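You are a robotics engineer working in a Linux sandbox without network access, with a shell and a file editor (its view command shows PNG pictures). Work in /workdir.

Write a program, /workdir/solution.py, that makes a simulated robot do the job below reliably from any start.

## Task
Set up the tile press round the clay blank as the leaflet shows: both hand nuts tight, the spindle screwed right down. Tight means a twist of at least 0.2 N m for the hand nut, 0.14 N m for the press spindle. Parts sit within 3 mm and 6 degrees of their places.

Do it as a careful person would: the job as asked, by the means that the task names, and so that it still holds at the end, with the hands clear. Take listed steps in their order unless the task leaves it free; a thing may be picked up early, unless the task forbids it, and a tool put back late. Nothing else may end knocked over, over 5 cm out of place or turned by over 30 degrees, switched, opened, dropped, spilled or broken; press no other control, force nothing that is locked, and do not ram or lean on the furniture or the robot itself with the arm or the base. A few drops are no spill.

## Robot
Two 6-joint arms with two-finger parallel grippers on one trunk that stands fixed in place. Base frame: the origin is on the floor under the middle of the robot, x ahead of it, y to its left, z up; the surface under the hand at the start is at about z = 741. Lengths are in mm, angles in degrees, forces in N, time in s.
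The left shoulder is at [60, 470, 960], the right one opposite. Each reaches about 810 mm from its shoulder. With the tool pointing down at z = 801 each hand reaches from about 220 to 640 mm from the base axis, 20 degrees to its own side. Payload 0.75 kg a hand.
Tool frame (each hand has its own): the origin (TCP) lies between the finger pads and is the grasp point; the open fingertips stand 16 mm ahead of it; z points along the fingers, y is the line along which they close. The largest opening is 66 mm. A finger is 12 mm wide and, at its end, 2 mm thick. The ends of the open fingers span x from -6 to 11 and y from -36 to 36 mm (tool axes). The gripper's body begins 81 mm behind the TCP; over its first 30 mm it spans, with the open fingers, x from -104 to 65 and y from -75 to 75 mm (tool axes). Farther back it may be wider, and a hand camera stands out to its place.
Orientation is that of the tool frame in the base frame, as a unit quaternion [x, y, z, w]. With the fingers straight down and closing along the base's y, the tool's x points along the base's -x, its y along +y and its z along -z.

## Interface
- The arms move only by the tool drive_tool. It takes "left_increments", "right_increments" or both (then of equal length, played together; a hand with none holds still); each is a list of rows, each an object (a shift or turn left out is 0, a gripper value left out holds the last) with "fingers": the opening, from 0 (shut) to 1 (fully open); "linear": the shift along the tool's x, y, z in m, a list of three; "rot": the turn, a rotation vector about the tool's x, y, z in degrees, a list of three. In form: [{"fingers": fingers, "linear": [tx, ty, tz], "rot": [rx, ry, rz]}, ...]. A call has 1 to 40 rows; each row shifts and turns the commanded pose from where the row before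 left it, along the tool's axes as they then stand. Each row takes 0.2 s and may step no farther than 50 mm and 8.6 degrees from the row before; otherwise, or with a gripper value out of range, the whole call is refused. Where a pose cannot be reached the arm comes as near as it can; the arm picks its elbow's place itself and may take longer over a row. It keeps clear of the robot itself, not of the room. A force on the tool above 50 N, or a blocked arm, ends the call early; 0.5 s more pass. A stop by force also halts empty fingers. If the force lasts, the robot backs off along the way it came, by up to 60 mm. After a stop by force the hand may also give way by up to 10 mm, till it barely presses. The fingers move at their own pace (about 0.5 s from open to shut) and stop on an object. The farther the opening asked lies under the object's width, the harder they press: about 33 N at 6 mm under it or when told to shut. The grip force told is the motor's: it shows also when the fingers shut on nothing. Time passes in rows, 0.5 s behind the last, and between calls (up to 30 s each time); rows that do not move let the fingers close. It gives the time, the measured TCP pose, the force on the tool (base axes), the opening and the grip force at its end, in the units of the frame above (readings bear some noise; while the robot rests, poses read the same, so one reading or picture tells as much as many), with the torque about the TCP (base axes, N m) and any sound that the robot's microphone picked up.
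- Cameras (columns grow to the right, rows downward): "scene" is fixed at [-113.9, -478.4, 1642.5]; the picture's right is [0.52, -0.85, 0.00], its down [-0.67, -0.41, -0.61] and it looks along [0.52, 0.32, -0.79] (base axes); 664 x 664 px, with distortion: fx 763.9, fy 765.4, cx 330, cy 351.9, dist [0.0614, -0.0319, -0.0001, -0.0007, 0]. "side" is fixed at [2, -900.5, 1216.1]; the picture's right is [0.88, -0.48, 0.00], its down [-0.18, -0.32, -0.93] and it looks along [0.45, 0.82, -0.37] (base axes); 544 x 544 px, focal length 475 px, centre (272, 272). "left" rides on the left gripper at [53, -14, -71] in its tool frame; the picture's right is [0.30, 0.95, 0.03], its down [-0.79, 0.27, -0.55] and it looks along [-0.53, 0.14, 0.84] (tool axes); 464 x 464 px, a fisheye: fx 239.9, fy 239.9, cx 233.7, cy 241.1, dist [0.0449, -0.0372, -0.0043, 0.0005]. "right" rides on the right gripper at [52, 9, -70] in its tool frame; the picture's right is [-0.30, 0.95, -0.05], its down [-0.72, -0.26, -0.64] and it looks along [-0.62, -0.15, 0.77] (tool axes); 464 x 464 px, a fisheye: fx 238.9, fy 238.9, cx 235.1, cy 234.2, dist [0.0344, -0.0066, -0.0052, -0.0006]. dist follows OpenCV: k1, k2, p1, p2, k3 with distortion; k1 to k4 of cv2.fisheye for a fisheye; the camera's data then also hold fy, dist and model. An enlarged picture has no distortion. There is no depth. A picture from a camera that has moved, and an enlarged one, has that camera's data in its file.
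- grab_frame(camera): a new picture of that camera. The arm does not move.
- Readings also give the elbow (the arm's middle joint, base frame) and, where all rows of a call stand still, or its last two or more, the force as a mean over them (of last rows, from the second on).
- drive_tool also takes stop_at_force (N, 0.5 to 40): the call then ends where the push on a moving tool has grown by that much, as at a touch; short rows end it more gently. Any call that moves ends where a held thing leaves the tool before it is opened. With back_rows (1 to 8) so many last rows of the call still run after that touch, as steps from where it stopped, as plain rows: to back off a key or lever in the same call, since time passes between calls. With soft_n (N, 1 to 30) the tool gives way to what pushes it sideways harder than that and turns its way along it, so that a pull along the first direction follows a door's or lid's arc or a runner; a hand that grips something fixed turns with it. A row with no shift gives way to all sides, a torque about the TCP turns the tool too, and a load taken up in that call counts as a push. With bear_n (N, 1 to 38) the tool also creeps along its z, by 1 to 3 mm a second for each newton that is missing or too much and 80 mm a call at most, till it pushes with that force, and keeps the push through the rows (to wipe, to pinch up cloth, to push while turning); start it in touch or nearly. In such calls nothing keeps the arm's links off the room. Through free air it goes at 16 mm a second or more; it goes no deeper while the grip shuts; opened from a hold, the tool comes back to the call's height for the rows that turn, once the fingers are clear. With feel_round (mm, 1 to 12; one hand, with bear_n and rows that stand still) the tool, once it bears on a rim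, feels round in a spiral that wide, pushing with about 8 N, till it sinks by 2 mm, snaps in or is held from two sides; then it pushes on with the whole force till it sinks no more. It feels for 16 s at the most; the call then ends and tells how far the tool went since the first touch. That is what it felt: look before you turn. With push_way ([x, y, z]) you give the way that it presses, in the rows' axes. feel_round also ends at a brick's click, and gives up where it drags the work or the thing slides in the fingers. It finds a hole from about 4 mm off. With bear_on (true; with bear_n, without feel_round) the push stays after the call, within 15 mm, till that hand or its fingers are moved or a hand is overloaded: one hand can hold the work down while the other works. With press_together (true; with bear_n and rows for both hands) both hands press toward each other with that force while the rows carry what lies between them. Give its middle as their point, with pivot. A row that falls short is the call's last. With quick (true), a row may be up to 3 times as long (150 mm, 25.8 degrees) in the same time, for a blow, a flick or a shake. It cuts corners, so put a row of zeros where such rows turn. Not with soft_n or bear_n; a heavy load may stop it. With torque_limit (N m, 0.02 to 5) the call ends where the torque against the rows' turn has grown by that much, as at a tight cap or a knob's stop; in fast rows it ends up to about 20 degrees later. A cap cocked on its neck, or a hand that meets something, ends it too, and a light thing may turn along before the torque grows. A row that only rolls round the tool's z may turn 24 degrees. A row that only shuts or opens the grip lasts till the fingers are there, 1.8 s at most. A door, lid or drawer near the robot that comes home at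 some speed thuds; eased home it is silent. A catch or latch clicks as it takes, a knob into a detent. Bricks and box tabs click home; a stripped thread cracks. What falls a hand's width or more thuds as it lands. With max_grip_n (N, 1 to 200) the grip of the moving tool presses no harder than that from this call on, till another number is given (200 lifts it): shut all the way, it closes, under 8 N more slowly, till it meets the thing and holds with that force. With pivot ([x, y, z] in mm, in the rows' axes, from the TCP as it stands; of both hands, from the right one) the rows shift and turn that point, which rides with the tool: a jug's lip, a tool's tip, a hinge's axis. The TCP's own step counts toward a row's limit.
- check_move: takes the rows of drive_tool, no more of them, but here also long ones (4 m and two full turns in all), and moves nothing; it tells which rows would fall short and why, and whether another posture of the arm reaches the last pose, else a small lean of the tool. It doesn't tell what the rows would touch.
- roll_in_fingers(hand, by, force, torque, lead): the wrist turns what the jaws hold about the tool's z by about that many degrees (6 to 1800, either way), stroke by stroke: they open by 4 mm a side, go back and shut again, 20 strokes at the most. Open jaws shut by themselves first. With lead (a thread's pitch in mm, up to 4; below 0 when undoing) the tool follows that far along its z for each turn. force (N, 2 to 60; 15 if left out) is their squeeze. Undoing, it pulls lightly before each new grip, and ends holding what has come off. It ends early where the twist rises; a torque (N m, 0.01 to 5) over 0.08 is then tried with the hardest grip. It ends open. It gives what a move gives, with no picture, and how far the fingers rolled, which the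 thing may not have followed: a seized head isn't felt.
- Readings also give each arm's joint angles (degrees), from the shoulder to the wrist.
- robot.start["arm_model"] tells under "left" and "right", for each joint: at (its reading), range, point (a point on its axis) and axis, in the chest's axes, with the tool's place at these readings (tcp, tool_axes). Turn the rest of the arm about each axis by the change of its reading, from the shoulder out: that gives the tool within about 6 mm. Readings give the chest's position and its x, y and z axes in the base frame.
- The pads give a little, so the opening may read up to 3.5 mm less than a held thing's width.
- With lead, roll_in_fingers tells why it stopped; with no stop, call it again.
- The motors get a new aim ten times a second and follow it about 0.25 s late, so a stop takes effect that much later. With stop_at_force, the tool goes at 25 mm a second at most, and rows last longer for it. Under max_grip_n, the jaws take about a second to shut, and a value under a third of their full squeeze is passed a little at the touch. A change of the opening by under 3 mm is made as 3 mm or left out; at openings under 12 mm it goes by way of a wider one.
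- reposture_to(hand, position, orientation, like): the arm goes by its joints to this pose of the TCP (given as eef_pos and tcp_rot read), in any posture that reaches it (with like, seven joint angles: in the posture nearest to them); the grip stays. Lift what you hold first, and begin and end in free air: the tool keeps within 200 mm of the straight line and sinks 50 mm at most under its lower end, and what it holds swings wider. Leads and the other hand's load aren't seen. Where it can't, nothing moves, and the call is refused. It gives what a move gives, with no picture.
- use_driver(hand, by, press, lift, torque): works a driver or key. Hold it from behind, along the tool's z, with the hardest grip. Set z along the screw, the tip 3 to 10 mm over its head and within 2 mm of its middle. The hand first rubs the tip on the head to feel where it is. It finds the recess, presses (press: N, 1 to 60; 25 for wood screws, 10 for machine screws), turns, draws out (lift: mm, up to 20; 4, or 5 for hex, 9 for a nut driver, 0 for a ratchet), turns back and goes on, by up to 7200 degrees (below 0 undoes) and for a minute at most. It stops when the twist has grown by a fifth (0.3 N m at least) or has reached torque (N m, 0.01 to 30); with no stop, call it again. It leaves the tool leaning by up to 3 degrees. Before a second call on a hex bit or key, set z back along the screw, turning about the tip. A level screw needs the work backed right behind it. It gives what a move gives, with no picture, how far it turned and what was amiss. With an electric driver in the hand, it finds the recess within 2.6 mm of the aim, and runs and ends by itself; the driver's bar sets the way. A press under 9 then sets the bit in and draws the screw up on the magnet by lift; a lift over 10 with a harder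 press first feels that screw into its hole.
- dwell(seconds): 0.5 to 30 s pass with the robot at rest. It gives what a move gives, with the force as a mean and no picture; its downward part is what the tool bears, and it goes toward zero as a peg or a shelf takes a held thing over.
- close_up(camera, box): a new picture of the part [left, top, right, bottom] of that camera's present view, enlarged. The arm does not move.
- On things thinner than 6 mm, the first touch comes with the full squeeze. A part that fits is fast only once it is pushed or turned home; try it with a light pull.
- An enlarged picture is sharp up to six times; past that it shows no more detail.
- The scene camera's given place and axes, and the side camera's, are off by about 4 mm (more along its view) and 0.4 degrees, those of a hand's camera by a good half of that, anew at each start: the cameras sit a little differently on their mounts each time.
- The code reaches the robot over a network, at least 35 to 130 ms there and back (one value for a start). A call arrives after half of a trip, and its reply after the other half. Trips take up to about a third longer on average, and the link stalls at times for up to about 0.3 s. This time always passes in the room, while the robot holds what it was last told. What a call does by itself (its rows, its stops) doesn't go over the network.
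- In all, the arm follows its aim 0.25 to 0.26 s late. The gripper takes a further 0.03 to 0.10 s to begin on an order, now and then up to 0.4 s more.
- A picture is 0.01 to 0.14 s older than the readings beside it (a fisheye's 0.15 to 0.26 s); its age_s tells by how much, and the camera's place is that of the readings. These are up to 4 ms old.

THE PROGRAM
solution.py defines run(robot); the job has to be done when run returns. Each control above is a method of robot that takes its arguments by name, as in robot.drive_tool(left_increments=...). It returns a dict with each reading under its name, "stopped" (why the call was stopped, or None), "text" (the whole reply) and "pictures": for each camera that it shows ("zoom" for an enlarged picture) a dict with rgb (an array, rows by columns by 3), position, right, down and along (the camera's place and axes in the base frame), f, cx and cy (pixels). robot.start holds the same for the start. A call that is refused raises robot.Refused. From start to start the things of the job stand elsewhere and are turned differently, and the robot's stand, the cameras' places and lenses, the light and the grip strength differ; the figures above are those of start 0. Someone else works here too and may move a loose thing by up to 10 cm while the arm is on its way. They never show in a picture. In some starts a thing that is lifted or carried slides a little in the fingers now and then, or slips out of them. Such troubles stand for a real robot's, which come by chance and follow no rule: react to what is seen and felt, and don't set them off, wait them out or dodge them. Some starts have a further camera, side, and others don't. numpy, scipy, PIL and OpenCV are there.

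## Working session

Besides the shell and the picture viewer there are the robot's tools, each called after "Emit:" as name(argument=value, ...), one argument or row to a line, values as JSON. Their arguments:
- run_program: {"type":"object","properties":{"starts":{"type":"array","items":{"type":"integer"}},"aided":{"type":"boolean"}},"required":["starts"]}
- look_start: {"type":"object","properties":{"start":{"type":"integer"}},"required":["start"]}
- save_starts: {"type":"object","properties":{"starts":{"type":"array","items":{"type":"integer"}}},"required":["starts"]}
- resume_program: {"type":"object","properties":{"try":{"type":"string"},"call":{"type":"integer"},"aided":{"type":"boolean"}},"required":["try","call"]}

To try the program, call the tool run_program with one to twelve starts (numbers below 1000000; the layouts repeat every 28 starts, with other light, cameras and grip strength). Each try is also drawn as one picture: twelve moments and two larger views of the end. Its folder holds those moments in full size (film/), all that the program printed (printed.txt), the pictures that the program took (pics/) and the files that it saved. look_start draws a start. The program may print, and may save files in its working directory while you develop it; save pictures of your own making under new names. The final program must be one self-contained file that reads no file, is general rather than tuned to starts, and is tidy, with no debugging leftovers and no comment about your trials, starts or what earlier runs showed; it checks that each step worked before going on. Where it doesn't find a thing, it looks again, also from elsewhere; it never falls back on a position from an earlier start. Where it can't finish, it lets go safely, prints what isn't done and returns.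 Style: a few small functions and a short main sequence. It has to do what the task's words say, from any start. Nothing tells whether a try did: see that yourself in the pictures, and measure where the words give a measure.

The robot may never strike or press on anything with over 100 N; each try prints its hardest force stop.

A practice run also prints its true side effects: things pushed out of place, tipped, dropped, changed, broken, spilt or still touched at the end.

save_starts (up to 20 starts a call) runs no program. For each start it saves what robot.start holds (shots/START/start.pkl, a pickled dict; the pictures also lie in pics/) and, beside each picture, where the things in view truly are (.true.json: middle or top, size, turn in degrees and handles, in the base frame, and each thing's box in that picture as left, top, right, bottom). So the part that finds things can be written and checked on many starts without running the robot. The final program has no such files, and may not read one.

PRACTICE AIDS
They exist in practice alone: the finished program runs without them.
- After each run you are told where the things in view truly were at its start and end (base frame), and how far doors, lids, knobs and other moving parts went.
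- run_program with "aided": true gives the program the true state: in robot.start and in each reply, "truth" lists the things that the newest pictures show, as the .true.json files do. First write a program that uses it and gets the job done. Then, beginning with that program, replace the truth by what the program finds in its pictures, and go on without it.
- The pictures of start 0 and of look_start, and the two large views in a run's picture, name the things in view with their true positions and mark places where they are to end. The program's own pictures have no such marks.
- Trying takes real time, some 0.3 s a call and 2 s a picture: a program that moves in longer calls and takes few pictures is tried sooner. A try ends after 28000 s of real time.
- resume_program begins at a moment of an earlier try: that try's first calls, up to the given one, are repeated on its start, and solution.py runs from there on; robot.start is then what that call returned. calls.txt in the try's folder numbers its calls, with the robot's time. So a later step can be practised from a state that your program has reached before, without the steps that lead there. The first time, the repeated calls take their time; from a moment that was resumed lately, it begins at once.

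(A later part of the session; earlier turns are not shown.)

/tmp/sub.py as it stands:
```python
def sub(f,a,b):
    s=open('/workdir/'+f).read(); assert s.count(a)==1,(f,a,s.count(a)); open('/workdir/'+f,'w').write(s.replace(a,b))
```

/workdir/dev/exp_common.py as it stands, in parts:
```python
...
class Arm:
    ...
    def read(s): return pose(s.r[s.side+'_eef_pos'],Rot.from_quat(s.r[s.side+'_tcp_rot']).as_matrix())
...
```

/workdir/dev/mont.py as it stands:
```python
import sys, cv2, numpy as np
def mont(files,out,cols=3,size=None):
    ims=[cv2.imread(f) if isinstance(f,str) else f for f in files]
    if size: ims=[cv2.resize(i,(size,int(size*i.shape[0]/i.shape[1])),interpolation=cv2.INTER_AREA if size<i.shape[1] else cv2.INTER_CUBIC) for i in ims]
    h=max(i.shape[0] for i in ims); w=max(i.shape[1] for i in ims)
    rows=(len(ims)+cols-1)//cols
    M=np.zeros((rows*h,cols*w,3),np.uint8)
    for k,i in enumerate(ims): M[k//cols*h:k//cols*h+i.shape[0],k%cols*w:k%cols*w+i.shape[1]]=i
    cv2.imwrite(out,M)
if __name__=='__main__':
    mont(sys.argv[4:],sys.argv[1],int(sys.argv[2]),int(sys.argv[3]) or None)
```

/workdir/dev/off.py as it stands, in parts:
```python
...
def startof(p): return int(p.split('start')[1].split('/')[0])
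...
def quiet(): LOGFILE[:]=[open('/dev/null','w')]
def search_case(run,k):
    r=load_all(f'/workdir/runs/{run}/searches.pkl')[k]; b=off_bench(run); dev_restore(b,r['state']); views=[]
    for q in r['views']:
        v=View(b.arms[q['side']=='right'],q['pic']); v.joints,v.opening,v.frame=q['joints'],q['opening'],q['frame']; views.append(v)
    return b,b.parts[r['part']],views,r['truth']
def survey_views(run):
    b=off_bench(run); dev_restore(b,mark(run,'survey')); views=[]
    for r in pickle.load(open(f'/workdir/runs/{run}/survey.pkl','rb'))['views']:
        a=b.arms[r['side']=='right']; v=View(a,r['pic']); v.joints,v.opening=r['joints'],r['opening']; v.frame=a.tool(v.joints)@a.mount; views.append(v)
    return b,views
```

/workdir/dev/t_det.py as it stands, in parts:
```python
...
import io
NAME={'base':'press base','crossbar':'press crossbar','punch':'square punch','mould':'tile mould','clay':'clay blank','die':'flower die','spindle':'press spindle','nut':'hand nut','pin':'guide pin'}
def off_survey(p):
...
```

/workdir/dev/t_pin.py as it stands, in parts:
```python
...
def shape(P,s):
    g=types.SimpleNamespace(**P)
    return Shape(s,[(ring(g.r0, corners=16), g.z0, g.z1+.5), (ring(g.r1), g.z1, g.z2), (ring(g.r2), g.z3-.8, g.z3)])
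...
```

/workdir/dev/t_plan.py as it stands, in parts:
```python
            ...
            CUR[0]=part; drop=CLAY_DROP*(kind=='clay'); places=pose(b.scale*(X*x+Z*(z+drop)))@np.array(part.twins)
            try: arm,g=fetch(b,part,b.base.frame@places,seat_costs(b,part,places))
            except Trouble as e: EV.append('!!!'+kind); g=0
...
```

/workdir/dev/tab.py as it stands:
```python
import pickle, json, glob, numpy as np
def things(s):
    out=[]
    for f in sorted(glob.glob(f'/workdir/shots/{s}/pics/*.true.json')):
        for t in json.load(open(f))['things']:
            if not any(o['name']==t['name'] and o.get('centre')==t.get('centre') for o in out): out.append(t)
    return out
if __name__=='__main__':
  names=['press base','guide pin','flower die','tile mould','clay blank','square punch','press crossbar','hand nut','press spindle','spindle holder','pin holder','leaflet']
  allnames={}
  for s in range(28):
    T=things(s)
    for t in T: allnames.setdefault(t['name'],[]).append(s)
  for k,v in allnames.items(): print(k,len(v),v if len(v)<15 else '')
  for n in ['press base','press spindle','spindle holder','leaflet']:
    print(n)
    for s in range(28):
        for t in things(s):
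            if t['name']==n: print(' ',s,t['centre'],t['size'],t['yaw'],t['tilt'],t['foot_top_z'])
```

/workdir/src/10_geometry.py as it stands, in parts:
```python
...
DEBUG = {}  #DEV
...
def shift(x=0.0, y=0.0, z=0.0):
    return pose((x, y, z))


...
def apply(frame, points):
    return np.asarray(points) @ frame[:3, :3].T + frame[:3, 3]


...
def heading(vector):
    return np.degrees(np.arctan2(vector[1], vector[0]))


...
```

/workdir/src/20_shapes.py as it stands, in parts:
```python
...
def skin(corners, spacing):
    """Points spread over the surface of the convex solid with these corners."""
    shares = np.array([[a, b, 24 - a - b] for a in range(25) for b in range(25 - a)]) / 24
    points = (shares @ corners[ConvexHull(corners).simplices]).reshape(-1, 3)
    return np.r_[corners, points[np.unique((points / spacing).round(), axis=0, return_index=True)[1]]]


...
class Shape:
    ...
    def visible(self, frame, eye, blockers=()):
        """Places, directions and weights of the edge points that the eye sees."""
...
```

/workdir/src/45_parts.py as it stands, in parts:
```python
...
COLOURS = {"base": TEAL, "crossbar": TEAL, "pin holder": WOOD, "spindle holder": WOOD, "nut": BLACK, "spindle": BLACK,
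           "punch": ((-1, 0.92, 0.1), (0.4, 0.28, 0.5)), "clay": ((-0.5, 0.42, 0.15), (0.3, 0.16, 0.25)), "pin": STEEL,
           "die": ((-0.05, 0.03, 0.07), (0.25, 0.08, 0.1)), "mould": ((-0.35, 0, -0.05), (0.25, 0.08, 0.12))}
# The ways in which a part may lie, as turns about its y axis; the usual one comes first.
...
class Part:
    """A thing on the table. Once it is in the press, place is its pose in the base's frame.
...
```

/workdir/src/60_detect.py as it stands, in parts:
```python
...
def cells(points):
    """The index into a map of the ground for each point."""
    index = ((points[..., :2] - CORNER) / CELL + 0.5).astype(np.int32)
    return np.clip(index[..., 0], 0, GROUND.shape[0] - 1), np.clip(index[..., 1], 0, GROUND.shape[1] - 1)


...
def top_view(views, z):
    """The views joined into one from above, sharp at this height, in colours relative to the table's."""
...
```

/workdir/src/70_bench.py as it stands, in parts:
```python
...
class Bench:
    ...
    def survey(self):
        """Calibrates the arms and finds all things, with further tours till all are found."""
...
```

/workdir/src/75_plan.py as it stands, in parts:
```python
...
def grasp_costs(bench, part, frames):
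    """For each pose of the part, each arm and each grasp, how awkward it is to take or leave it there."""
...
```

```bash
cd /workdir && sed -i 's/seat_costs(b,part,places))/seat_costs(b,part,places,b.scale*(entry-z-drop)))/' dev/t_plan.py && export OMP_NUM_THREADS=1 OPENBLAS_NUM_THREADS=1 && (python3 dev/t_plan.py $(seq 0 13) > /tmp/a.txt 2>&1 & python3 dev/t_plan.py $(seq 14 27) > /tmp/b.txt 2>&1; wait); cat /tmp/a.txt /tmp/b.txt
```

```text
0 croR0> punR10> D11R4 D13R0 |0.0 pinR10 pinR15 dieL5> dieR10 mouL0> mouR15 claR0 punR5 croR0 nutR5 nutL5> nutR5 spiR49 t23
1 D12L0 |0.0 pinL10 pinL20 dieL5 mouL0 claL0 punL25 croL0 nutL15 nutR20> nutL0 spiR2> spiL48 t13
2 croL10> D12L0 |0.0 pinL10 pinL15 dieL5 mouL0 claL0 punL15 croL15 nutL10 nutL15 spiL49 t12
3 punR0> D11R4 D13R0 |0.1 pinR15 pinR15 dieL0> dieR10 mouL15> mouR20 claL10> claR15 punR0 croR5 nutR0 nutR5 spiR49 t21
4 D8R10 |0.5 pinL10 pinL10 dieL0 mouL15> mouL0 claL0 punR20 croR35 nutR35 nutR0 spiR15> spiR48 t13
5 croL0> D13L4 |0.4 pinL10 pinL10 dieL5 mouL0 claL0 punL15 croL0 nutL15 nutR25 spiR51 t15
6 D3L4 D13L25 |0.3 pinL10 pinL10 dieL5 mouL0 claL15 punR35> punL15 croL0 nutL15 nutR10> nutL0 spiR17> spiL49 t18
7 mouL15> D13L4 D13L0 |0.2 pinL10 pinL10 dieL40> dieL0 mouL5 claL0 punR30> punL10 croR5> croL15 nutR10> nutL10 nutR5> nutL10 spiR50> spiL49 t27
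8 nutL0> D2L29 D13L10 D12L0 |0.0 pinL10 pinL20 dieL10 mouL5 claR5> claL10 punL25 croL5 nutL0 nutR10> nutL0 spiR7> spiL49 t21
9 D11L14 D13L25 |0.6 pinL10 pinL10 dieL0 mouL0 claL5 punR15> punL15 croL25 nutL15 nutR35 spiL49 t17
10 dieL10> D12L10 D13L0 |0.6 pinL10 pinL10 dieL5 mouL0 claR10> claL15 punR20> punL15 croL5 nutR5> nutL15 nutL0 spiR7> spiL52 t21
11 dieL0> D13L10 |0.4 pinL10 pinL10 dieL5 mouL0 claR5> claL10 punL20 croL0 nutL0 nutR10> nutL0 spiR2> spiL48 t20
12 D8R0 |4.6 pinR40 pinR35 dieL50> dieR5 mouL5> mouR10 claR5 punR0 croR0 nutR5 nutL10> nutR10 spiR29> spiR52 t14
13 mouL50> dieL5> dieR25> D13L49 D13L10 D12L0 |0.0 pinL10 pinL10 dieR15> dieL10 mouR15> mouL10 claR15> claL15 punR10> punL15 croL10 nutL5 nutR10> nutL10 spiR47> spiL49 t39
14 D4R0 |1.2 pinR20 pinR15 dieL5 mouL15> mouL15 claL20 punR5 croL30 nutR25 nutR20 spiR49 t10
15 D11R14 D13R0 |0.0 pinR10 pinR10 dieR0 mouL35> mouR5 claL5> claR15 punR5 croR10 nutR0 nutR0 spiR57 t14
16 croL46> D12R4 D13R10 |0.0 pinR15 pinR10 dieL30> dieR10 mouL20> mouR10 claL5> claR25 punR0 croL15> croR15 nutR5 nutR0 spiR48 t17
17 dieL0> D13L14 D13L0 |0.2 pinL10 pinL10 dieL0 mouL10 claR0> claL0 punR0> punL5 croL10 nutL30 nutL0 spiR23> spiL49 t21
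18 mouL0> D13L20 D12L10 D13L4 |0.7 pinL10 pinL10 dieL0 mouL0 claL0 punL10 croL15 nutR5> nutL10 nutR10> nutL10 spiR15> spiL49 t25
19 croR10> D13R4 |1.0 pinL15 pinL15 dieL35> dieL5 mouL15 claL15 punR15 croR5 nutR20 nutR5 spiR49 t13
20 D13L0 |0.6 pinL10 pinL20 dieL5 mouL0 claL15 punL30 croL5 nutL15 nutL35 spiR15> spiL48 t11
21 punR0> D9R10 D9L0 |1.4 pinL10 pinL5 dieL15> dieL5 mouL0 claR25 punR20 croR25 nutL20 nutR35 spiR52> spiR48 t32
22 |0.3 pinL10 pinL10 dieL0 mouL20> mouL0 claL10 punL25 croL10 nutL0 nutL0 spiL19> spiL49 t10
23 dieL10> D13L25 |0.5 pinL10 pinL10 dieL0 mouL0 claR30 punL20 croL15 nutL10 nutR5> nutL5 spiR2> spiL49 t19
24 croR0> D13R0 D13R15 |0.2 pinL20 pinL5 dieR20> dieR0 mouL15 claR5 punR0 croR0 nutR15 nutL0 spiR15> spiR48 t17
25 croL25> D12R4 |2.0 pinL25 pinL10 dieL25> dieL10 mouL15> mouL15 claL20 punR0 croL20 nutR5 nutR0 spiR57 t16
26 mouL0> D9L49 D13L14 D10L14 |0.3 pinL10 pinL10 dieL25> dieL0 mouL0 claR10> claL10 punR10> punL10 croR5> croL15 nutL0 nutR10> nutL10 spiR29> spiL48 t29
27 |0.2 pinL10 pinL10 dieL0 mouL15> mouL0 claL0 punL30 croL10 nutL15 nutR5> nutL10 spiR15> spiL49 t14
```

```bash
cd /workdir && export OMP_NUM_THREADS=1 OPENBLAS_NUM_THREADS=1 && (python3 dev/t_det.py 022_ > /tmp/a.txt 2>&1 & python3 dev/t_det.py 025_ > /tmp/b.txt 2>&1; wait); cat /tmp/a.txt /tmp/b.txt; python3 - <<'E'
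exec(open('/workdir/dev/off.py').read())
b,p,views,_=search_case('025_start6',-1); print(p.kind,p.middle,b.table)
c=grasp_costs(b,p,[p.frame]); print(c.min((0,2)), p.known_grasps[2][c[0].min(0).argmin()],len(c[0,0]))
for dx in (-15,-30):
    c=grasp_costs(b,p,[shift(dx)@p.frame]); print(dx,c.min((0,2)))
E
```

```text
0 s 0.935/0.935 dz 3.0  bas.74 cro.9 pun.78 mou.79 pin.75 cla.75 spi.77 die.63 nut.79 nut.71 spi.5 T72 t51
12 s 0.932/0.930 dz -0.4  bas.51 cro.89 pun.74 mou.7 pin.69 cla.75 spi.72 die.53 nut.77 nut.73 spi.69 T72 t51
18 s 0.940/0.940 dz -1.0  bas.69 cro.89 pun.79 mou.75 pin.76 cla.78 spi.75 T90 die.51 nut.84 nut.82 spi.73 T73 t50
2 s 0.988/0.985 dz -0.6  bas.72 cro.87 pun.8 mou.74 pin.83 cla.83 spi.79 die.38 nut.82 nut.77 spi.57 T72 t47
26 s 0.939/0.940 dz -2.5  bas.65 cro.82 pun.76 mou.66 pin.65 cla.72 spi.81 T90 die.43 nut.76 nut.73 spi.62 T73 t48
4 s 0.946/0.945 dz -1.0  bas.7 cro.71 pun.75 mou.68 pin.69 cla.78 spi.72 die.6 nut.79 nut.76 spi.55 T72 t50
7 s 0.972/0.975 dz 0.0  bas.73 cro.9 pun.76 mou.71 pin.76 cla.84 spi.69 die.54 nut.81 nut.71 spi.6 T73 t48
9 s 0.989/0.990 dz -1.9  bas.7 cro.9 pun.75 mou.72 pin.65 cla.83 spi.81 T90 die.51 nut.81 nut.76 spi.66 T73 t47
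1 s 0.942/0.940 dz -1.0  bas.72 cro.91 pun.71 mou.74 pin.56 cla.7 spi.55 die.52 nut.78 nut.75 spi.63 T73 t50
10 s 0.986/0.985 dz -0.1  bas.5 cro.83 pun.62 mou.67 pin.65 cla.62 spi.65 T89 die.6 nut.74 nut.67 spi.59 T73 t51
13 s 0.965/0.965 dz -0.1  bas.51 cro.82 pun.69 mou.66 pin.65 cla.7 spi.62 E999 die.54 nut.8 nut.77 spi.47 T73 t51
21 s 0.929/0.930 dz -1.2  bas.68 cro.85 pun.71 mou.68 pin.75 cla.59 spi.55 E999 die.63 nut.74 nut.66 spi.5 T73 t47
3 s 0.948/0.950 dz 0.5  bas.73 cro.86 pun.81 mou.73 pin.72 cla.78 spi.7 die.47 nut.81 nut.66 spi.63 T73 t50
5 s 0.964/0.965 dz -2.5  bas.72 cro.88 pun.81 mou.75 pin.52 cla.76 spi.75 T90 die.51 nut.82 nut.82 spi.57 T73 t49
MORE TOURS
6 s 0.924/0.925 dz 0.4  t48
8 s 0.925/0.925 dz -3.0  bas.69 cro.87 pun.8 mou.7 pin.66 cla.85 spi.83 die.57 nut.77 nut.72 spi.63 T73 t46
crossbar [239.33  73.03 745.79] 737.3832379593944
[0.45 0.79] False 146
-15 [0.75 1.02]
-30 [1000. 1000.]
```

```bash
cd /workdir && grep found runs/025_start6/log.txt | tr '\n' ';'; cat > /tmp/t.py <<'E'
__name__='x'; exec(open('/workdir/dev/t_det.py').read())
b,V,txt,st=off_survey('/workdir/runs/025_start6/survey.pkl'); print(txt.replace('\n',';'))
print([t for t in st['truth'] if t['name']=='press spindle'])
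P=Part('spindle',b.scale)
for c in DEBUG['cand']:
    if c[0] in('spindle','die'): print(c[0],apply(c[1],P.shape.middle),heading(c[1][:3,2]).round(),round(c[2],2),round(float(c[3]),2))
E
python3 /tmp/t.py
```

```text
72 found base 0.57;72 found crossbar 0.7;72 found base 0.76;72 found crossbar 0.85;72 found base 0.76;72 found crossbar 0.85;72 found punch 0.66;72 found mould 0.73;72 found pin holder 0.79;72 found clay 0.81;72 found spindle holder 0.69;72 found die 0.32;72 found nut 0.75;72 found nut 0.66;72 found spindle 0.5;176 found base 0.75;176 found crossbar 0.86;176 found base 0.75;176 found crossbar 0.86;176 found base 0.75;176 found crossbar 0.86;176 found punch 0.64;176 found mould 0.71;176 found pin holder 0.76;176 found clay 0.81;176 found spindle holder 0.68;176 found die 0.35;176 found nut 0.77;176 found nut 0.67;176 found spindle 0.61;MORE TOURS
 found base 0.57; found crossbar 0.7; found base 0.76; found crossbar 0.85; found base 0.76; found crossbar 0.85; found punch 0.66; found mould 0.73; found pin holder 0.79; found clay 0.81; found spindle holder 0.69; found die 0.32; found nut 0.75; found nut 0.66; found spindle 0.58;
[{'name': 'press spindle', 'centre': [417.0, -161.0, 752.0], 'size': [44.0, 44.0, 74.0], 'yaw': 54.0, 'tilt': 73, 'foot_top_z': [720.0, 784.0]}]
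die [533.76 273.23 773.11] 38.0 0.51 0.31
die [804.39  68.79 774.06] 169.0 0.29 0.45
die [803.06  32.9  774.02] 121.0 0.31 0.44
die [799.66  41.69 774.76] -74.0 0.31 0.42
spindle [ 412.48 -160.16  750.13] -127.0 0.58 0.79
spindle [844.62 190.68 751.46] -14.0 0.2 0.88
spindle [844.14 155.32 750.55] 9.0 0.2 0.89
spindle [848.11 261.1  751.15] -2.0 0.24 0.93
spindle [856.1  102.85 751.75] -1.0 0.25 0.88
spindle [197.44  45.51 751.48] -118.0 0.17 0.94
spindle [196.63  12.47 751.82] 114.0 0.13 0.89
spindle [839.91 202.72 751.96] 11.0 0.21 0.91
spindle [837.26 178.3  751.94] -22.0 0.23 0.73
spindle [842.98 172.92 750.42] 9.0 0.23 0.89
spindle [867.14 193.99 751.68] 66.0 0.27 0.84
```

```bash
cd /workdir && cat > dev/t_col.py <<'E'
exec(open('/workdir/dev/off.py').read()); quiet()
import collections; R=collections.defaultdict(list); seen=set()
for p in sorted(glob.glob('/workdir/runs/0[2-9]*/marks.pkl')):
    run=p.split('/')[-2]
    if startof(p) in seen: continue
    try: b,V=survey_views(run)
    except Exception: continue
    if not V: continue
    seen.add(startof(p))
    for P in b.parts:
        if P.kind=='pin': continue
        lev=np.median(P.shape.visible(P.frame,Z*1e4)[0][:,2]); top=top_view(V[:14],lev)
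        bulk=skin(max(P.shape.pieces,key=lambda q:ConvexHull(q).volume),6); inner=apply(P.frame,.75*bulk+.25*bulk.mean(0))
        c,s=COLOURS[P.kind]; t=top[cells(inner)]; R[P.kind].append([*np.median(t,0),np.exp(-.5*(((t-c)/s)**2).sum(1)).mean()])
print(len(seen))
for k,v in R.items():
    v=np.array(v); print(k.ljust(15),'mean',v.mean(0)[:3],'sd',v.std(0)[:3],'min',v.min(0)[:3],'max',v.max(0)[:3],'hue',np.sort(v[:,3])[:4],COLOURS[k])
E
python3 dev/t_col.py
```

```text
21
base            mean [-0.8  -0.36 -0.11] sd [0.1  0.04 0.05] min [-1.   -0.43 -0.2 ] max [-0.6  -0.27 -0.02] hue [0.68 0.7  0.71 0.74] ((-0.75, -0.35, -0.1), (0.35, 0.15, 0.2))
crossbar        mean [-0.76 -0.34 -0.11] sd [0.13 0.04 0.05] min [-1.06 -0.4  -0.18] max [-0.52 -0.27 -0.  ] hue [0.46 0.64 0.65 0.66] ((-0.75, -0.35, -0.1), (0.35, 0.15, 0.2))
punch           mean [-0.97  0.94  0.03] sd [0.1  0.12 0.19] min [-1.12  0.75 -0.26] max [-0.8   1.14  0.41] hue [0.58 0.58 0.64 0.66] ((-1, 0.92, 0.1), (0.4, 0.28, 0.5))
mould           mean [-0.31 -0.01 -0.06] sd [0.14 0.02 0.04] min [-0.53 -0.06 -0.14] max [-0.01  0.01  0.01] hue [0.25 0.56 0.57 0.57] ((-0.35, 0, -0.05), (0.25, 0.08, 0.12))
pin holder      mean [-0.55  0.19  0.28] sd [0.13 0.03 0.11] min [-0.82  0.13  0.08] max [-0.33  0.26  0.52] hue [0.37 0.39 0.44 0.55] ((-0.5, 0.19, 0.3), (0.3, 0.1, 0.2))
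clay            mean [-0.53  0.42  0.15] sd [0.1  0.05 0.13] min [-0.65  0.33 -0.04] max [-0.32  0.51  0.39] hue [0.61 0.62 0.62 0.64] ((-0.5, 0.42, 0.15), (0.3, 0.16, 0.25))
spindle holder  mean [-0.47  0.2   0.32] sd [0.12 0.04 0.1 ] min [-0.71  0.14  0.11] max [-0.26  0.27  0.5 ] hue [0.39 0.52 0.55 0.57] ((-0.5, 0.19, 0.3), (0.3, 0.1, 0.2))
die             mean [-0.07  0.03  0.09] sd [0.11 0.02 0.04] min [-0.26 -0.01  0.03] max [0.12 0.07 0.18] hue [0.3  0.42 0.58 0.6 ] ((-0.05, 0.03, 0.07), (0.25, 0.08, 0.1))
nut             mean [-1.23 -0.01 -0.06] sd [0.17 0.02 0.03] min [-1.78 -0.06 -0.13] max [-0.92  0.04  0.01] hue [0.64 0.66 0.67 0.69] ((-1.4, 0, -0.04), (0.5, 0.12, 0.15))
spindle         mean [-1.18 -0.01 -0.06] sd [0.12 0.02 0.03] min [-1.35 -0.05 -0.13] max [-0.93  0.04  0.01] hue [0.57 0.59 0.65 0.72] ((-1.4, 0, -0.04), (0.5, 0.12, 0.15))
```

```bash
cd /workdir && python3 - <<'E'
exec(open('dev/sub.py').read())
sub('src/45_parts.py','((-0.5, 0.19, 0.3), (0.3, 0.1, 0.2))','((-0.5, 0.19, 0.3), (0.35, 0.1, 0.25))')
sub('src/45_parts.py','((-1.4, 0, -0.04), (0.5, 0.12, 0.15))','((-1.3, 0, -0.06), (0.5, 0.12, 0.15))')
sub('src/45_parts.py','"die": ((-0.05, 0.03, 0.07), (0.25, 0.08, 0.1)), "mould": ((-0.35, 0, -0.05), (0.25, 0.08, 0.12))','"die": ((-0.08, 0.03, 0.11), (0.3, 0.08, 0.12)), "mould": ((-0.32, 0, -0.07), (0.32, 0.08, 0.11))')
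E
export OMP_NUM_THREADS=1 OPENBLAS_NUM_THREADS=1 && (python3 dev/t_det.py 022_start2 022_start12 024_start5 > /tmp/a.txt 2>&1 & python3 dev/t_det.py 025_start6 025_start1 025_start3 > /tmp/b.txt 2>&1; wait); cat /tmp/a.txt /tmp/b.txt; dev/build.sh dev/hooks.py; cat dev/st.py
```

```text
12 s 0.932/0.930 dz -0.4  bas.51 cro.89 pun.74 mou.7 pin.69 cla.75 spi.72 die.53 nut.77 nut.74 spi.69 T72 t51
2 s 0.988/0.985 dz -0.6  bas.72 cro.87 pun.8 mou.74 pin.83 cla.83 spi.79 die.38 nut.82 nut.77 spi.57 T72 t51
26 s 0.939/0.940 dz -2.5  bas.65 cro.82 pun.76 mou.66 pin.65 cla.72 spi.81 T90 die.43 nut.77 nut.73 spi.62 T73 t50
50 s 0.936/0.940 dz 3.0  bas.76 cro.84 pun.76 mou.77 pin.61 cla.79 spi.76 die.48 nut.79 nut.74 spi.5 T73 t50
55 s 0.966/0.965 dz 0.3  bas.77 cro.88 pun.75 mou.77 pin.76 cla.79 spi.75 T90 die.49 nut.83 nut.78 spi.68 T73 t51
1 s 0.942/0.940 dz -1.0  bas.72 cro.91 pun.71 mou.74 pin.67 cla.7 spi.69 die.52 nut.78 nut.75 spi.63 T73 t51
10 s 0.986/0.985 dz -0.1  bas.5 cro.83 pun.62 mou.76 pin.65 cla.62 spi.65 T89 die.6 nut.74 nut.67 spi.59 T73 t51
13 s 0.965/0.965 dz -0.1  bas.51 cro.82 pun.69 mou.66 pin.65 cla.7 spi.62 E999 die.54 nut.8 nut.77 spi.47 T73 t52
3 s 0.948/0.950 dz 0.5  bas.73 cro.86 pun.81 mou.73 pin.72 cla.78 spi.7 die.47 nut.81 nut.66 spi.63 T73 t51
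6 s 0.924/0.925 dz 0.4  bas.76 cro.85 pun.66 mou.73 pin.79 cla.81 spi.69 die.51 nut.73 nut.66 spi.58 T73 t50
import sys,re,glob
# compact insertion statistics
for d in sorted(sum([glob.glob(f'/workdir/runs/{a}*') for a in sys.argv[1:]],[]),key=lambda p:(p.split('_')[0],int(p.split('start')[1]))):
    o=d.split('/')[-1].replace('_start',':')+' '; cur=''
    for l in open(d+'/log.txt'):
        w=l.split()
        if len(w)<2: continue
        if w[1]=='lined': cur+='L'
        elif w[1]=='felt' and 'feel_round' in l: cur+='f'
        elif w[1]=='TROUBLE': cur+='!'
        elif w[1]=='mounted': o+=f'{w[2][:3]}:{cur}{w[3][1:]} '; cur=''
        elif w[1]=='twists': v=[float(x) for x in re.findall(r'\[(.*?)\]',l)[0].split()]; o+=f'T{max(v):.2f}/{len(v)-1} '
    print(o+cur)
```

Emit:
run_program(
  starts=[11,14,15,16,17,19,20,25],
  aided=true,
)

```text
start 11: the program ran to its end; ended at 950 s after 586 calls; force stops 0; side effects: none; picture: runs/026_start11/film.png
truly, at the start (base frame, mm): press base middle [471.0, 96.0, 811.0], turned -161.0 degrees; guide pin middle [307.0, 190.0, 777.0], turned 64.0 degrees; guide pin middle [294.0, 153.0, 777.0], turned -14.0 degrees; flower die middle [460.0, 254.0, 756.0], turned -4.0 degrees; tile mould middle [368.0, 397.0, 759.0], turned -16.0 degrees; clay blank middle [326.0, -211.0, 755.0], turned 94.0 degrees; square punch middle [507.0, -10.0, 763.0], turned 46.0 degrees; press crossbar middle [304.0, 17.0, 759.0], turned 72.0 degrees; hand nut middle [282.0, 249.0, 758.0], turned -145.0 degrees; hand nut middle [397.0, -227.0, 758.0], turned 42.0 degrees; press spindle middle [413.0, -117.0, 765.0], turned -134.0 degrees; pin holder middle [300.0, 172.0, 759.0], turned -109.0 degrees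; spindle holder middle [540.0, -221.0, 769.0], turned -88.0 degrees; folded orange t-shirt middle [419.0, 607.0, 779.0]; folded orange t-shirt middle [420.0, 599.0, 759.0]
truly, at the end (base frame, mm): press base middle [492.0, 192.0, 811.0], turned -126.0 degrees; guide pin middle [513.0, 222.0, 780.0], turned 44.0 degrees; guide pin middle [470.0, 162.0, 780.0], turned 21.0 degrees; flower die middle [493.0, 192.0, 778.0], turned -126.0 degrees; tile mould middle [493.0, 192.0, 790.0], turned -125.0 degrees; clay blank middle [493.0, 190.0, 789.0], turned 54.0 degrees; square punch middle [492.0, 192.0, 808.0], turned 145.0 degrees; press crossbar middle [492.0, 192.0, 854.0], turned 55.0 degrees; hand nut middle [449.0, 132.0, 868.0], turned -33.0 degrees; hand nut middle [534.0, 252.0, 868.0], turned -36.0 degrees; press spindle middle [492.0, 192.0, 862.0], turned 154.0 degrees; folded orange t-shirt middle [419.0, 607.0, 779.0]; folded orange t-shirt middle [420.0, 599.0, 759.0]; pin holder middle [299.0, 172.0, 759.0], turned -109.0 degrees
The press is set up.

start 14: the program ran to its end; ended at 109 s after 48 calls; force stops 0; side effects: none; picture: runs/026_start14/film.png
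truly, at the start (base frame, mm): press base middle [404.0, -15.0, 799.0], turned -99.0 degrees; guide pin middle [291.0, 74.0, 765.0], turned 19.0 degrees; guide pin middle [271.0, 39.0, 765.0], turned 174.0 degrees; flower die middle [490.0, 148.0, 744.0], turned 132.0 degrees; tile mould middle [552.0, 53.0, 747.0], turned 27.0 degrees; clay blank middle [324.0, 270.0, 743.0], turned -73.0 degrees; square punch middle [417.0, -202.0, 751.0], turned 165.0 degrees; press crossbar middle [259.0, -121.0, 747.0], turned -98.0 degrees; hand nut middle [350.0, -268.0, 745.0], turned 84.0 degrees; hand nut middle [216.0, -330.0, 745.0], turned -144.0 degrees; press spindle middle [517.0, -265.0, 753.0], turned 158.0 degrees; pin holder middle [281.0, 57.0, 747.0], turned -120.0 degrees; spindle holder middle [444.0, -320.0, 757.0], turned -121.0 degrees
truly, at the end (base frame, mm): press base middle [404.0, -15.0, 799.0], turned -99.0 degrees; guide pin middle [291.0, 74.0, 765.0], turned 19.0 degrees; guide pin middle [271.0, 39.0, 765.0], turned 174.0 degrees; flower die middle [490.0, 148.0, 744.0], turned 132.0 degrees; tile mould middle [552.0, 53.0, 747.0], turned 27.0 degrees; clay blank middle [324.0, 270.0, 743.0], turned -73.0 degrees; square punch middle [417.0, -202.0, 751.0], turned 165.0 degrees; press crossbar middle [259.0, -121.0, 747.0], turned -98.0 degrees; hand nut middle [350.0, -268.0, 745.0], turned 84.0 degrees; hand nut middle [216.0, -330.0, 745.0], turned -144.0 degrees; press spindle middle [517.0, -265.0, 753.0], turned 158.0 degrees; folded orange t-shirt middle [483.0, 498.0, 767.0]; folded orange t-shirt middle [481.0, 490.0, 747.0]; spindle holder middle [444.0, -320.0, 757.0], turned -121.0 degrees
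Given up, as the base does not come within reach. Not done: pin, pin, die, mould, clay, punch, crossbar, nut, nut, spindle.

start 15: the program ran to its end; ended at 112 s after 50 calls; force stops 0; side effects: none; picture: runs/026_start15/film.png
truly, at the start (base frame, mm): press base middle [575.0, -120.0, 804.0], turned 108.0 degrees; guide pin middle [404.0, -12.0, 771.0], turned 143.0 degrees; guide pin middle [376.0, -39.0, 771.0], turned 166.0 degrees; flower die middle [413.0, -156.0, 750.0], turned 121.0 degrees; tile mould middle [528.0, 103.0, 753.0], turned 104.0 degrees; clay blank middle [415.0, 152.0, 749.0], turned 37.0 degrees; square punch middle [302.0, -317.0, 757.0], turned 62.0 degrees; press crossbar middle [304.0, 7.0, 753.0], turned 86.0 degrees; hand nut middle [388.0, -281.0, 751.0], turned -173.0 degrees; hand nut middle [320.0, -184.0, 751.0], turned -124.0 degrees; press spindle middle [657.0, -381.0, 759.0], turned -141.0 degrees; pin holder middle [390.0, -26.0, 753.0], turned -135.0 degrees; spindle holder middle [601.0, -339.0, 778.0], turned -120.0 degrees
truly, at the end (base frame, mm): press base middle [575.0, -120.0, 804.0], turned 108.0 degrees; guide pin middle [404.0, -12.0, 771.0], turned 143.0 degrees; guide pin middle [376.0, -39.0, 771.0], turned 166.0 degrees; flower die middle [413.0, -156.0, 750.0], turned 121.0 degrees; tile mould middle [528.0, 103.0, 753.0], turned 104.0 degrees; clay blank middle [415.0, 152.0, 749.0], turned 37.0 degrees; square punch middle [302.0, -317.0, 757.0], turned 62.0 degrees; press crossbar middle [304.0, 7.0, 753.0], turned 86.0 degrees; hand nut middle [388.0, -281.0, 751.0], turned -173.0 degrees; hand nut middle [320.0, -184.0, 751.0], turned -124.0 degrees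; press spindle middle [657.0, -381.0, 759.0], turned -141.0 degrees; folded orange t-shirt middle [491.0, 414.0, 773.0]; folded orange t-shirt middle [483.0, 411.0, 753.0]
Given up, as the base does not come within reach. Not done: pin, pin, die, mould, clay, punch, crossbar, nut, nut, spindle.

start 16: the program ran to its end; ended at 213 s after 95 calls; force stops 0; side effects: none; picture: runs/026_start16/film.png
truly, at the start (base frame, mm): press base middle [571.0, -123.0, 799.0], turned 16.0 degrees; guide pin middle [397.0, 25.0, 765.0], turned -57.0 degrees; guide pin middle [380.0, -10.0, 765.0], turned 168.0 degrees; flower die middle [619.0, 83.0, 744.0], turned -142.0 degrees; tile mould middle [381.0, 194.0, 747.0], turned -102.0 degrees; clay blank middle [479.0, 177.0, 743.0], turned -119.0 degrees; square punch middle [356.0, -371.0, 751.0], turned 128.0 degrees; press crossbar middle [414.0, -145.0, 747.0], turned -82.0 degrees; hand nut middle [335.0, -311.0, 746.0], turned -116.0 degrees; hand nut middle [394.0, -318.0, 746.0], turned 23.0 degrees; press spindle middle [488.0, -358.0, 753.0], turned -105.0 degrees; pin holder middle [388.0, 8.0, 747.0], turned -115.0 degrees; spindle holder middle [589.0, -380.0, 757.0], turned -39.0 degrees
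truly, at the end (base frame, mm): press base middle [571.0, -123.0, 799.0], turned 16.0 degrees; guide pin middle [397.0, 25.0, 765.0], turned -57.0 degrees; guide pin middle [380.0, -10.0, 765.0], turned 168.0 degrees; flower die middle [619.0, 83.0, 744.0], turned -142.0 degrees; tile mould middle [381.0, 194.0, 747.0], turned -102.0 degrees; clay blank middle [479.0, 177.0, 743.0], turned -119.0 degrees; square punch middle [356.0, -371.0, 751.0], turned 128.0 degrees; press crossbar middle [498.0, 77.0, 747.0], turned -120.0 degrees; hand nut middle [335.0, -311.0, 746.0], turned -116.0 degrees; hand nut middle [394.0, -318.0, 746.0], turned 23.0 degrees; press spindle middle [488.0, -358.0, 753.0], turned -105.0 degrees; folded orange t-shirt middle [557.0, 443.0, 767.0]; folded orange t-shirt middle [548.0, 441.0, 747.0]
Trying again, as the right arm was stopped: stopped in row 4 (right hand): the held thing left the tool; the commanded pose is now the measured one.
Given up, as the base does not come within reach. Not done: pin, pin, die, mould, clay, punch, crossbar, nut, nut, spindle.

start 17: the program ran to its end; ended at 1283 s after 789 calls; force stops 0; side effects: none; picture: runs/026_start17/film.png
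truly, at the start (base frame, mm): press base middle [528.0, 11.0, 808.0], turned -89.0 degrees; guide pin middle [357.0, 281.0, 773.0], turned 95.0 degrees; guide pin middle [336.0, 248.0, 773.0], turned 105.0 degrees; flower die middle [477.0, 179.0, 752.0], turned -76.0 degrees; tile mould middle [616.0, 307.0, 755.0], turned 30.0 degrees; clay blank middle [404.0, -152.0, 751.0], turned 91.0 degrees; square punch middle [286.0, -224.0, 759.0], turned 94.0 degrees; press crossbar middle [357.0, 18.0, 755.0], turned -80.0 degrees; hand nut middle [313.0, -165.0, 753.0], turned -66.0 degrees; hand nut middle [426.0, 404.0, 753.0], turned -116.0 degrees; press spindle middle [460.0, -260.0, 761.0], turned 23.0 degrees; spindle holder middle [520.0, -198.0, 765.0], turned 46.0 degrees; pin holder middle [346.0, 264.0, 755.0], turned -122.0 degrees
truly, at the end (base frame, mm): press base middle [469.0, 251.0, 808.0], turned -85.0 degrees; guide pin middle [466.0, 288.0, 776.0], turned -26.0 degrees; guide pin middle [473.0, 212.0, 776.0], turned 174.0 degrees; flower die middle [470.0, 250.0, 774.0], turned -85.0 degrees; tile mould middle [470.0, 249.0, 786.0], turned -85.0 degrees; clay blank middle [472.0, 249.0, 786.0], turned -175.0 degrees; square punch middle [470.0, 249.0, 805.0], turned -175.0 degrees; press crossbar middle [469.0, 250.0, 852.0], turned -85.0 degrees; hand nut middle [462.0, 325.0, 866.0], turned 154.0 degrees; hand nut middle [475.0, 176.0, 866.0], turned -45.0 degrees; press spindle middle [469.0, 250.0, 860.0], turned -163.0 degrees; folded orange t-shirt middle [414.0, 606.0, 775.0]; folded orange t-shirt middle [410.0, 599.0, 755.0]; pin holder middle [344.0, 266.0, 755.0], turned -123.0 degrees
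Trying again, as the left arm does not get to [518.  83. 895.].
Trying again, as the left arm was stopped: stopped in row 8 (left hand): the held thing left the tool; the commanded pose is now the measured one.
Trying again, as the nut is not where it was.
The press is set up.

start 19: the program ran to its end; ended at 173 s after 71 calls; force stops 0; side effects: none; picture: runs/026_start19/film.png
truly, at the start (base frame, mm): press base middle [430.0, -3.0, 793.0], turned -87.0 degrees; guide pin middle [381.0, 230.0, 759.0], turned 30.0 degrees; guide pin middle [390.0, 192.0, 759.0], turned -161.0 degrees; flower die middle [570.0, 61.0, 738.0], turned 3.0 degrees; tile mould middle [533.0, 188.0, 742.0], turned -48.0 degrees; clay blank middle [262.0, 156.0, 737.0], turned -65.0 degrees; square punch middle [540.0, -63.0, 746.0], turned -134.0 degrees; press crossbar middle [347.0, -69.0, 741.0], turned 96.0 degrees; hand nut middle [319.0, -207.0, 740.0], turned 14.0 degrees; hand nut middle [263.0, -190.0, 740.0], turned 16.0 degrees; press spindle middle [525.0, -292.0, 747.0], turned -173.0 degrees; pin holder middle [385.0, 211.0, 742.0], turned -77.0 degrees
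truly, at the end (base frame, mm): press base middle [430.0, -3.0, 793.0], turned -87.0 degrees; guide pin middle [381.0, 230.0, 759.0], turned 30.0 degrees; guide pin middle [390.0, 192.0, 759.0], turned -161.0 degrees; flower die middle [570.0, 61.0, 738.0], turned 3.0 degrees; tile mould middle [533.0, 188.0, 742.0], turned -48.0 degrees; clay blank middle [262.0, 156.0, 737.0], turned -65.0 degrees; square punch middle [540.0, -63.0, 746.0], turned -134.0 degrees; press crossbar middle [451.0, -193.0, 741.0], turned 16.0 degrees; hand nut middle [319.0, -207.0, 740.0], turned 14.0 degrees; hand nut middle [263.0, -190.0, 740.0], turned 16.0 degrees; press spindle middle [525.0, -292.0, 747.0], turned -173.0 degrees; folded orange t-shirt middle [367.0, 565.0, 761.0]; folded orange t-shirt middle [364.0, 557.0, 742.0]; pin holder middle [385.0, 211.0, 742.0], turned -77.0 degrees
Given up, as the base does not come within reach. Not done: pin, pin, die, mould, clay, punch, crossbar, nut, nut, spindle.

start 20: the program ran to its end; ended at 830 s after 518 calls; force stops 0; side effects: none; picture: runs/026_start20/film.png
truly, at the start (base frame, mm): press base middle [454.0, 22.0, 806.0], turned 118.0 degrees; guide pin middle [372.0, 314.0, 773.0], turned -133.0 degrees; guide pin middle [378.0, 277.0, 773.0], turned -178.0 degrees; flower die middle [329.0, 400.0, 753.0], turned 26.0 degrees; tile mould middle [563.0, 355.0, 756.0], turned 67.0 degrees; clay blank middle [259.0, 323.0, 752.0], turned -87.0 degrees; square punch middle [590.0, 40.0, 760.0], turned -52.0 degrees; press crossbar middle [321.0, 17.0, 756.0], turned -87.0 degrees; hand nut middle [320.0, -113.0, 755.0], turned 80.0 degrees; hand nut middle [298.0, -179.0, 755.0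], turned 9.0 degrees; press spindle middle [401.0, -151.0, 762.0], turned -117.0 degrees; pin holder middle [375.0, 296.0, 756.0], turned -81.0 degrees; spindle holder middle [538.0, -191.0, 766.0], turned -108.0 degrees
truly, at the end (base frame, mm): press base middle [384.0, 139.0, 806.0], turned 118.0 degrees; guide pin middle [368.0, 171.0, 776.0], turned 64.0 degrees; guide pin middle [401.0, 108.0, 776.0], turned -128.0 degrees; flower die middle [385.0, 139.0, 774.0], turned -62.0 degrees; tile mould middle [385.0, 140.0, 786.0], turned 118.0 degrees; clay blank middle [384.0, 138.0, 785.0], turned -152.0 degrees; square punch middle [385.0, 140.0, 804.0], turned -152.0 degrees; press crossbar middle [385.0, 140.0, 848.0], turned 118.0 degrees; hand nut middle [351.0, 202.0, 861.0], turned 150.0 degrees; hand nut middle [417.0, 77.0, 861.0], turned 58.0 degrees; press spindle middle [385.0, 140.0, 855.0], turned 27.0 degrees; folded orange t-shirt middle [446.0, 632.0, 777.0]; folded orange t-shirt middle [446.0, 623.0, 757.0]; pin holder middle [373.0, 295.0, 756.0], turned -84.0 degrees
The press is set up.

start 25: the program ran to its end; ended at 258 s after 113 calls; force stops 0; side effects: none; picture: runs/026_start25/film.png
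truly, at the start (base frame, mm): press base middle [469.0, -118.0, 804.0], turned -17.0 degrees; guide pin middle [339.0, 152.0, 770.0], turned 53.0 degrees; guide pin middle [349.0, 115.0, 770.0], turned -58.0 degrees; flower die middle [661.0, 229.0, 749.0], turned 103.0 degrees; tile mould middle [546.0, 74.0, 753.0], turned -148.0 degrees; clay blank middle [406.0, 227.0, 749.0], turned 33.0 degrees; square punch middle [355.0, -246.0, 757.0], turned 171.0 degrees; press crossbar middle [325.0, -90.0, 752.0], turned 84.0 degrees; hand nut middle [292.0, -249.0, 751.0], turned 79.0 degrees; hand nut middle [436.0, -247.0, 751.0], turned -85.0 degrees; press spindle middle [578.0, -349.0, 759.0], turned -167.0 degrees; pin holder middle [344.0, 134.0, 753.0], turned -75.0 degrees; spindle holder middle [537.0, -294.0, 763.0], turned -50.0 degrees
truly, at the end (base frame, mm): press base middle [403.0, -30.0, 804.0], turned -38.0 degrees; guide pin middle [339.0, 152.0, 770.0], turned 53.0 degrees; guide pin middle [349.0, 115.0, 770.0], turned -58.0 degrees; flower die middle [661.0, 229.0, 749.0], turned 103.0 degrees; tile mould middle [546.0, 74.0, 753.0], turned -148.0 degrees; clay blank middle [406.0, 227.0, 749.0], turned 33.0 degrees; square punch middle [355.0, -246.0, 757.0], turned 171.0 degrees; press crossbar middle [501.0, 300.0, 752.0], turned 90.0 degrees; hand nut middle [292.0, -249.0, 751.0], turned 79.0 degrees; hand nut middle [436.0, -247.0, 751.0], turned -85.0 degrees; press spindle middle [578.0, -349.0, 759.0], turned -167.0 degrees; folded orange t-shirt middle [454.0, 569.0, 773.0]; folded orange t-shirt middle [447.0, 565.0, 753.0]
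Trying again, as the crossbar is not where it was.
Given up, as the base does not come within reach. Not done: pin, pin, die, mould, clay, punch, crossbar, nut, nut, spindle.
```

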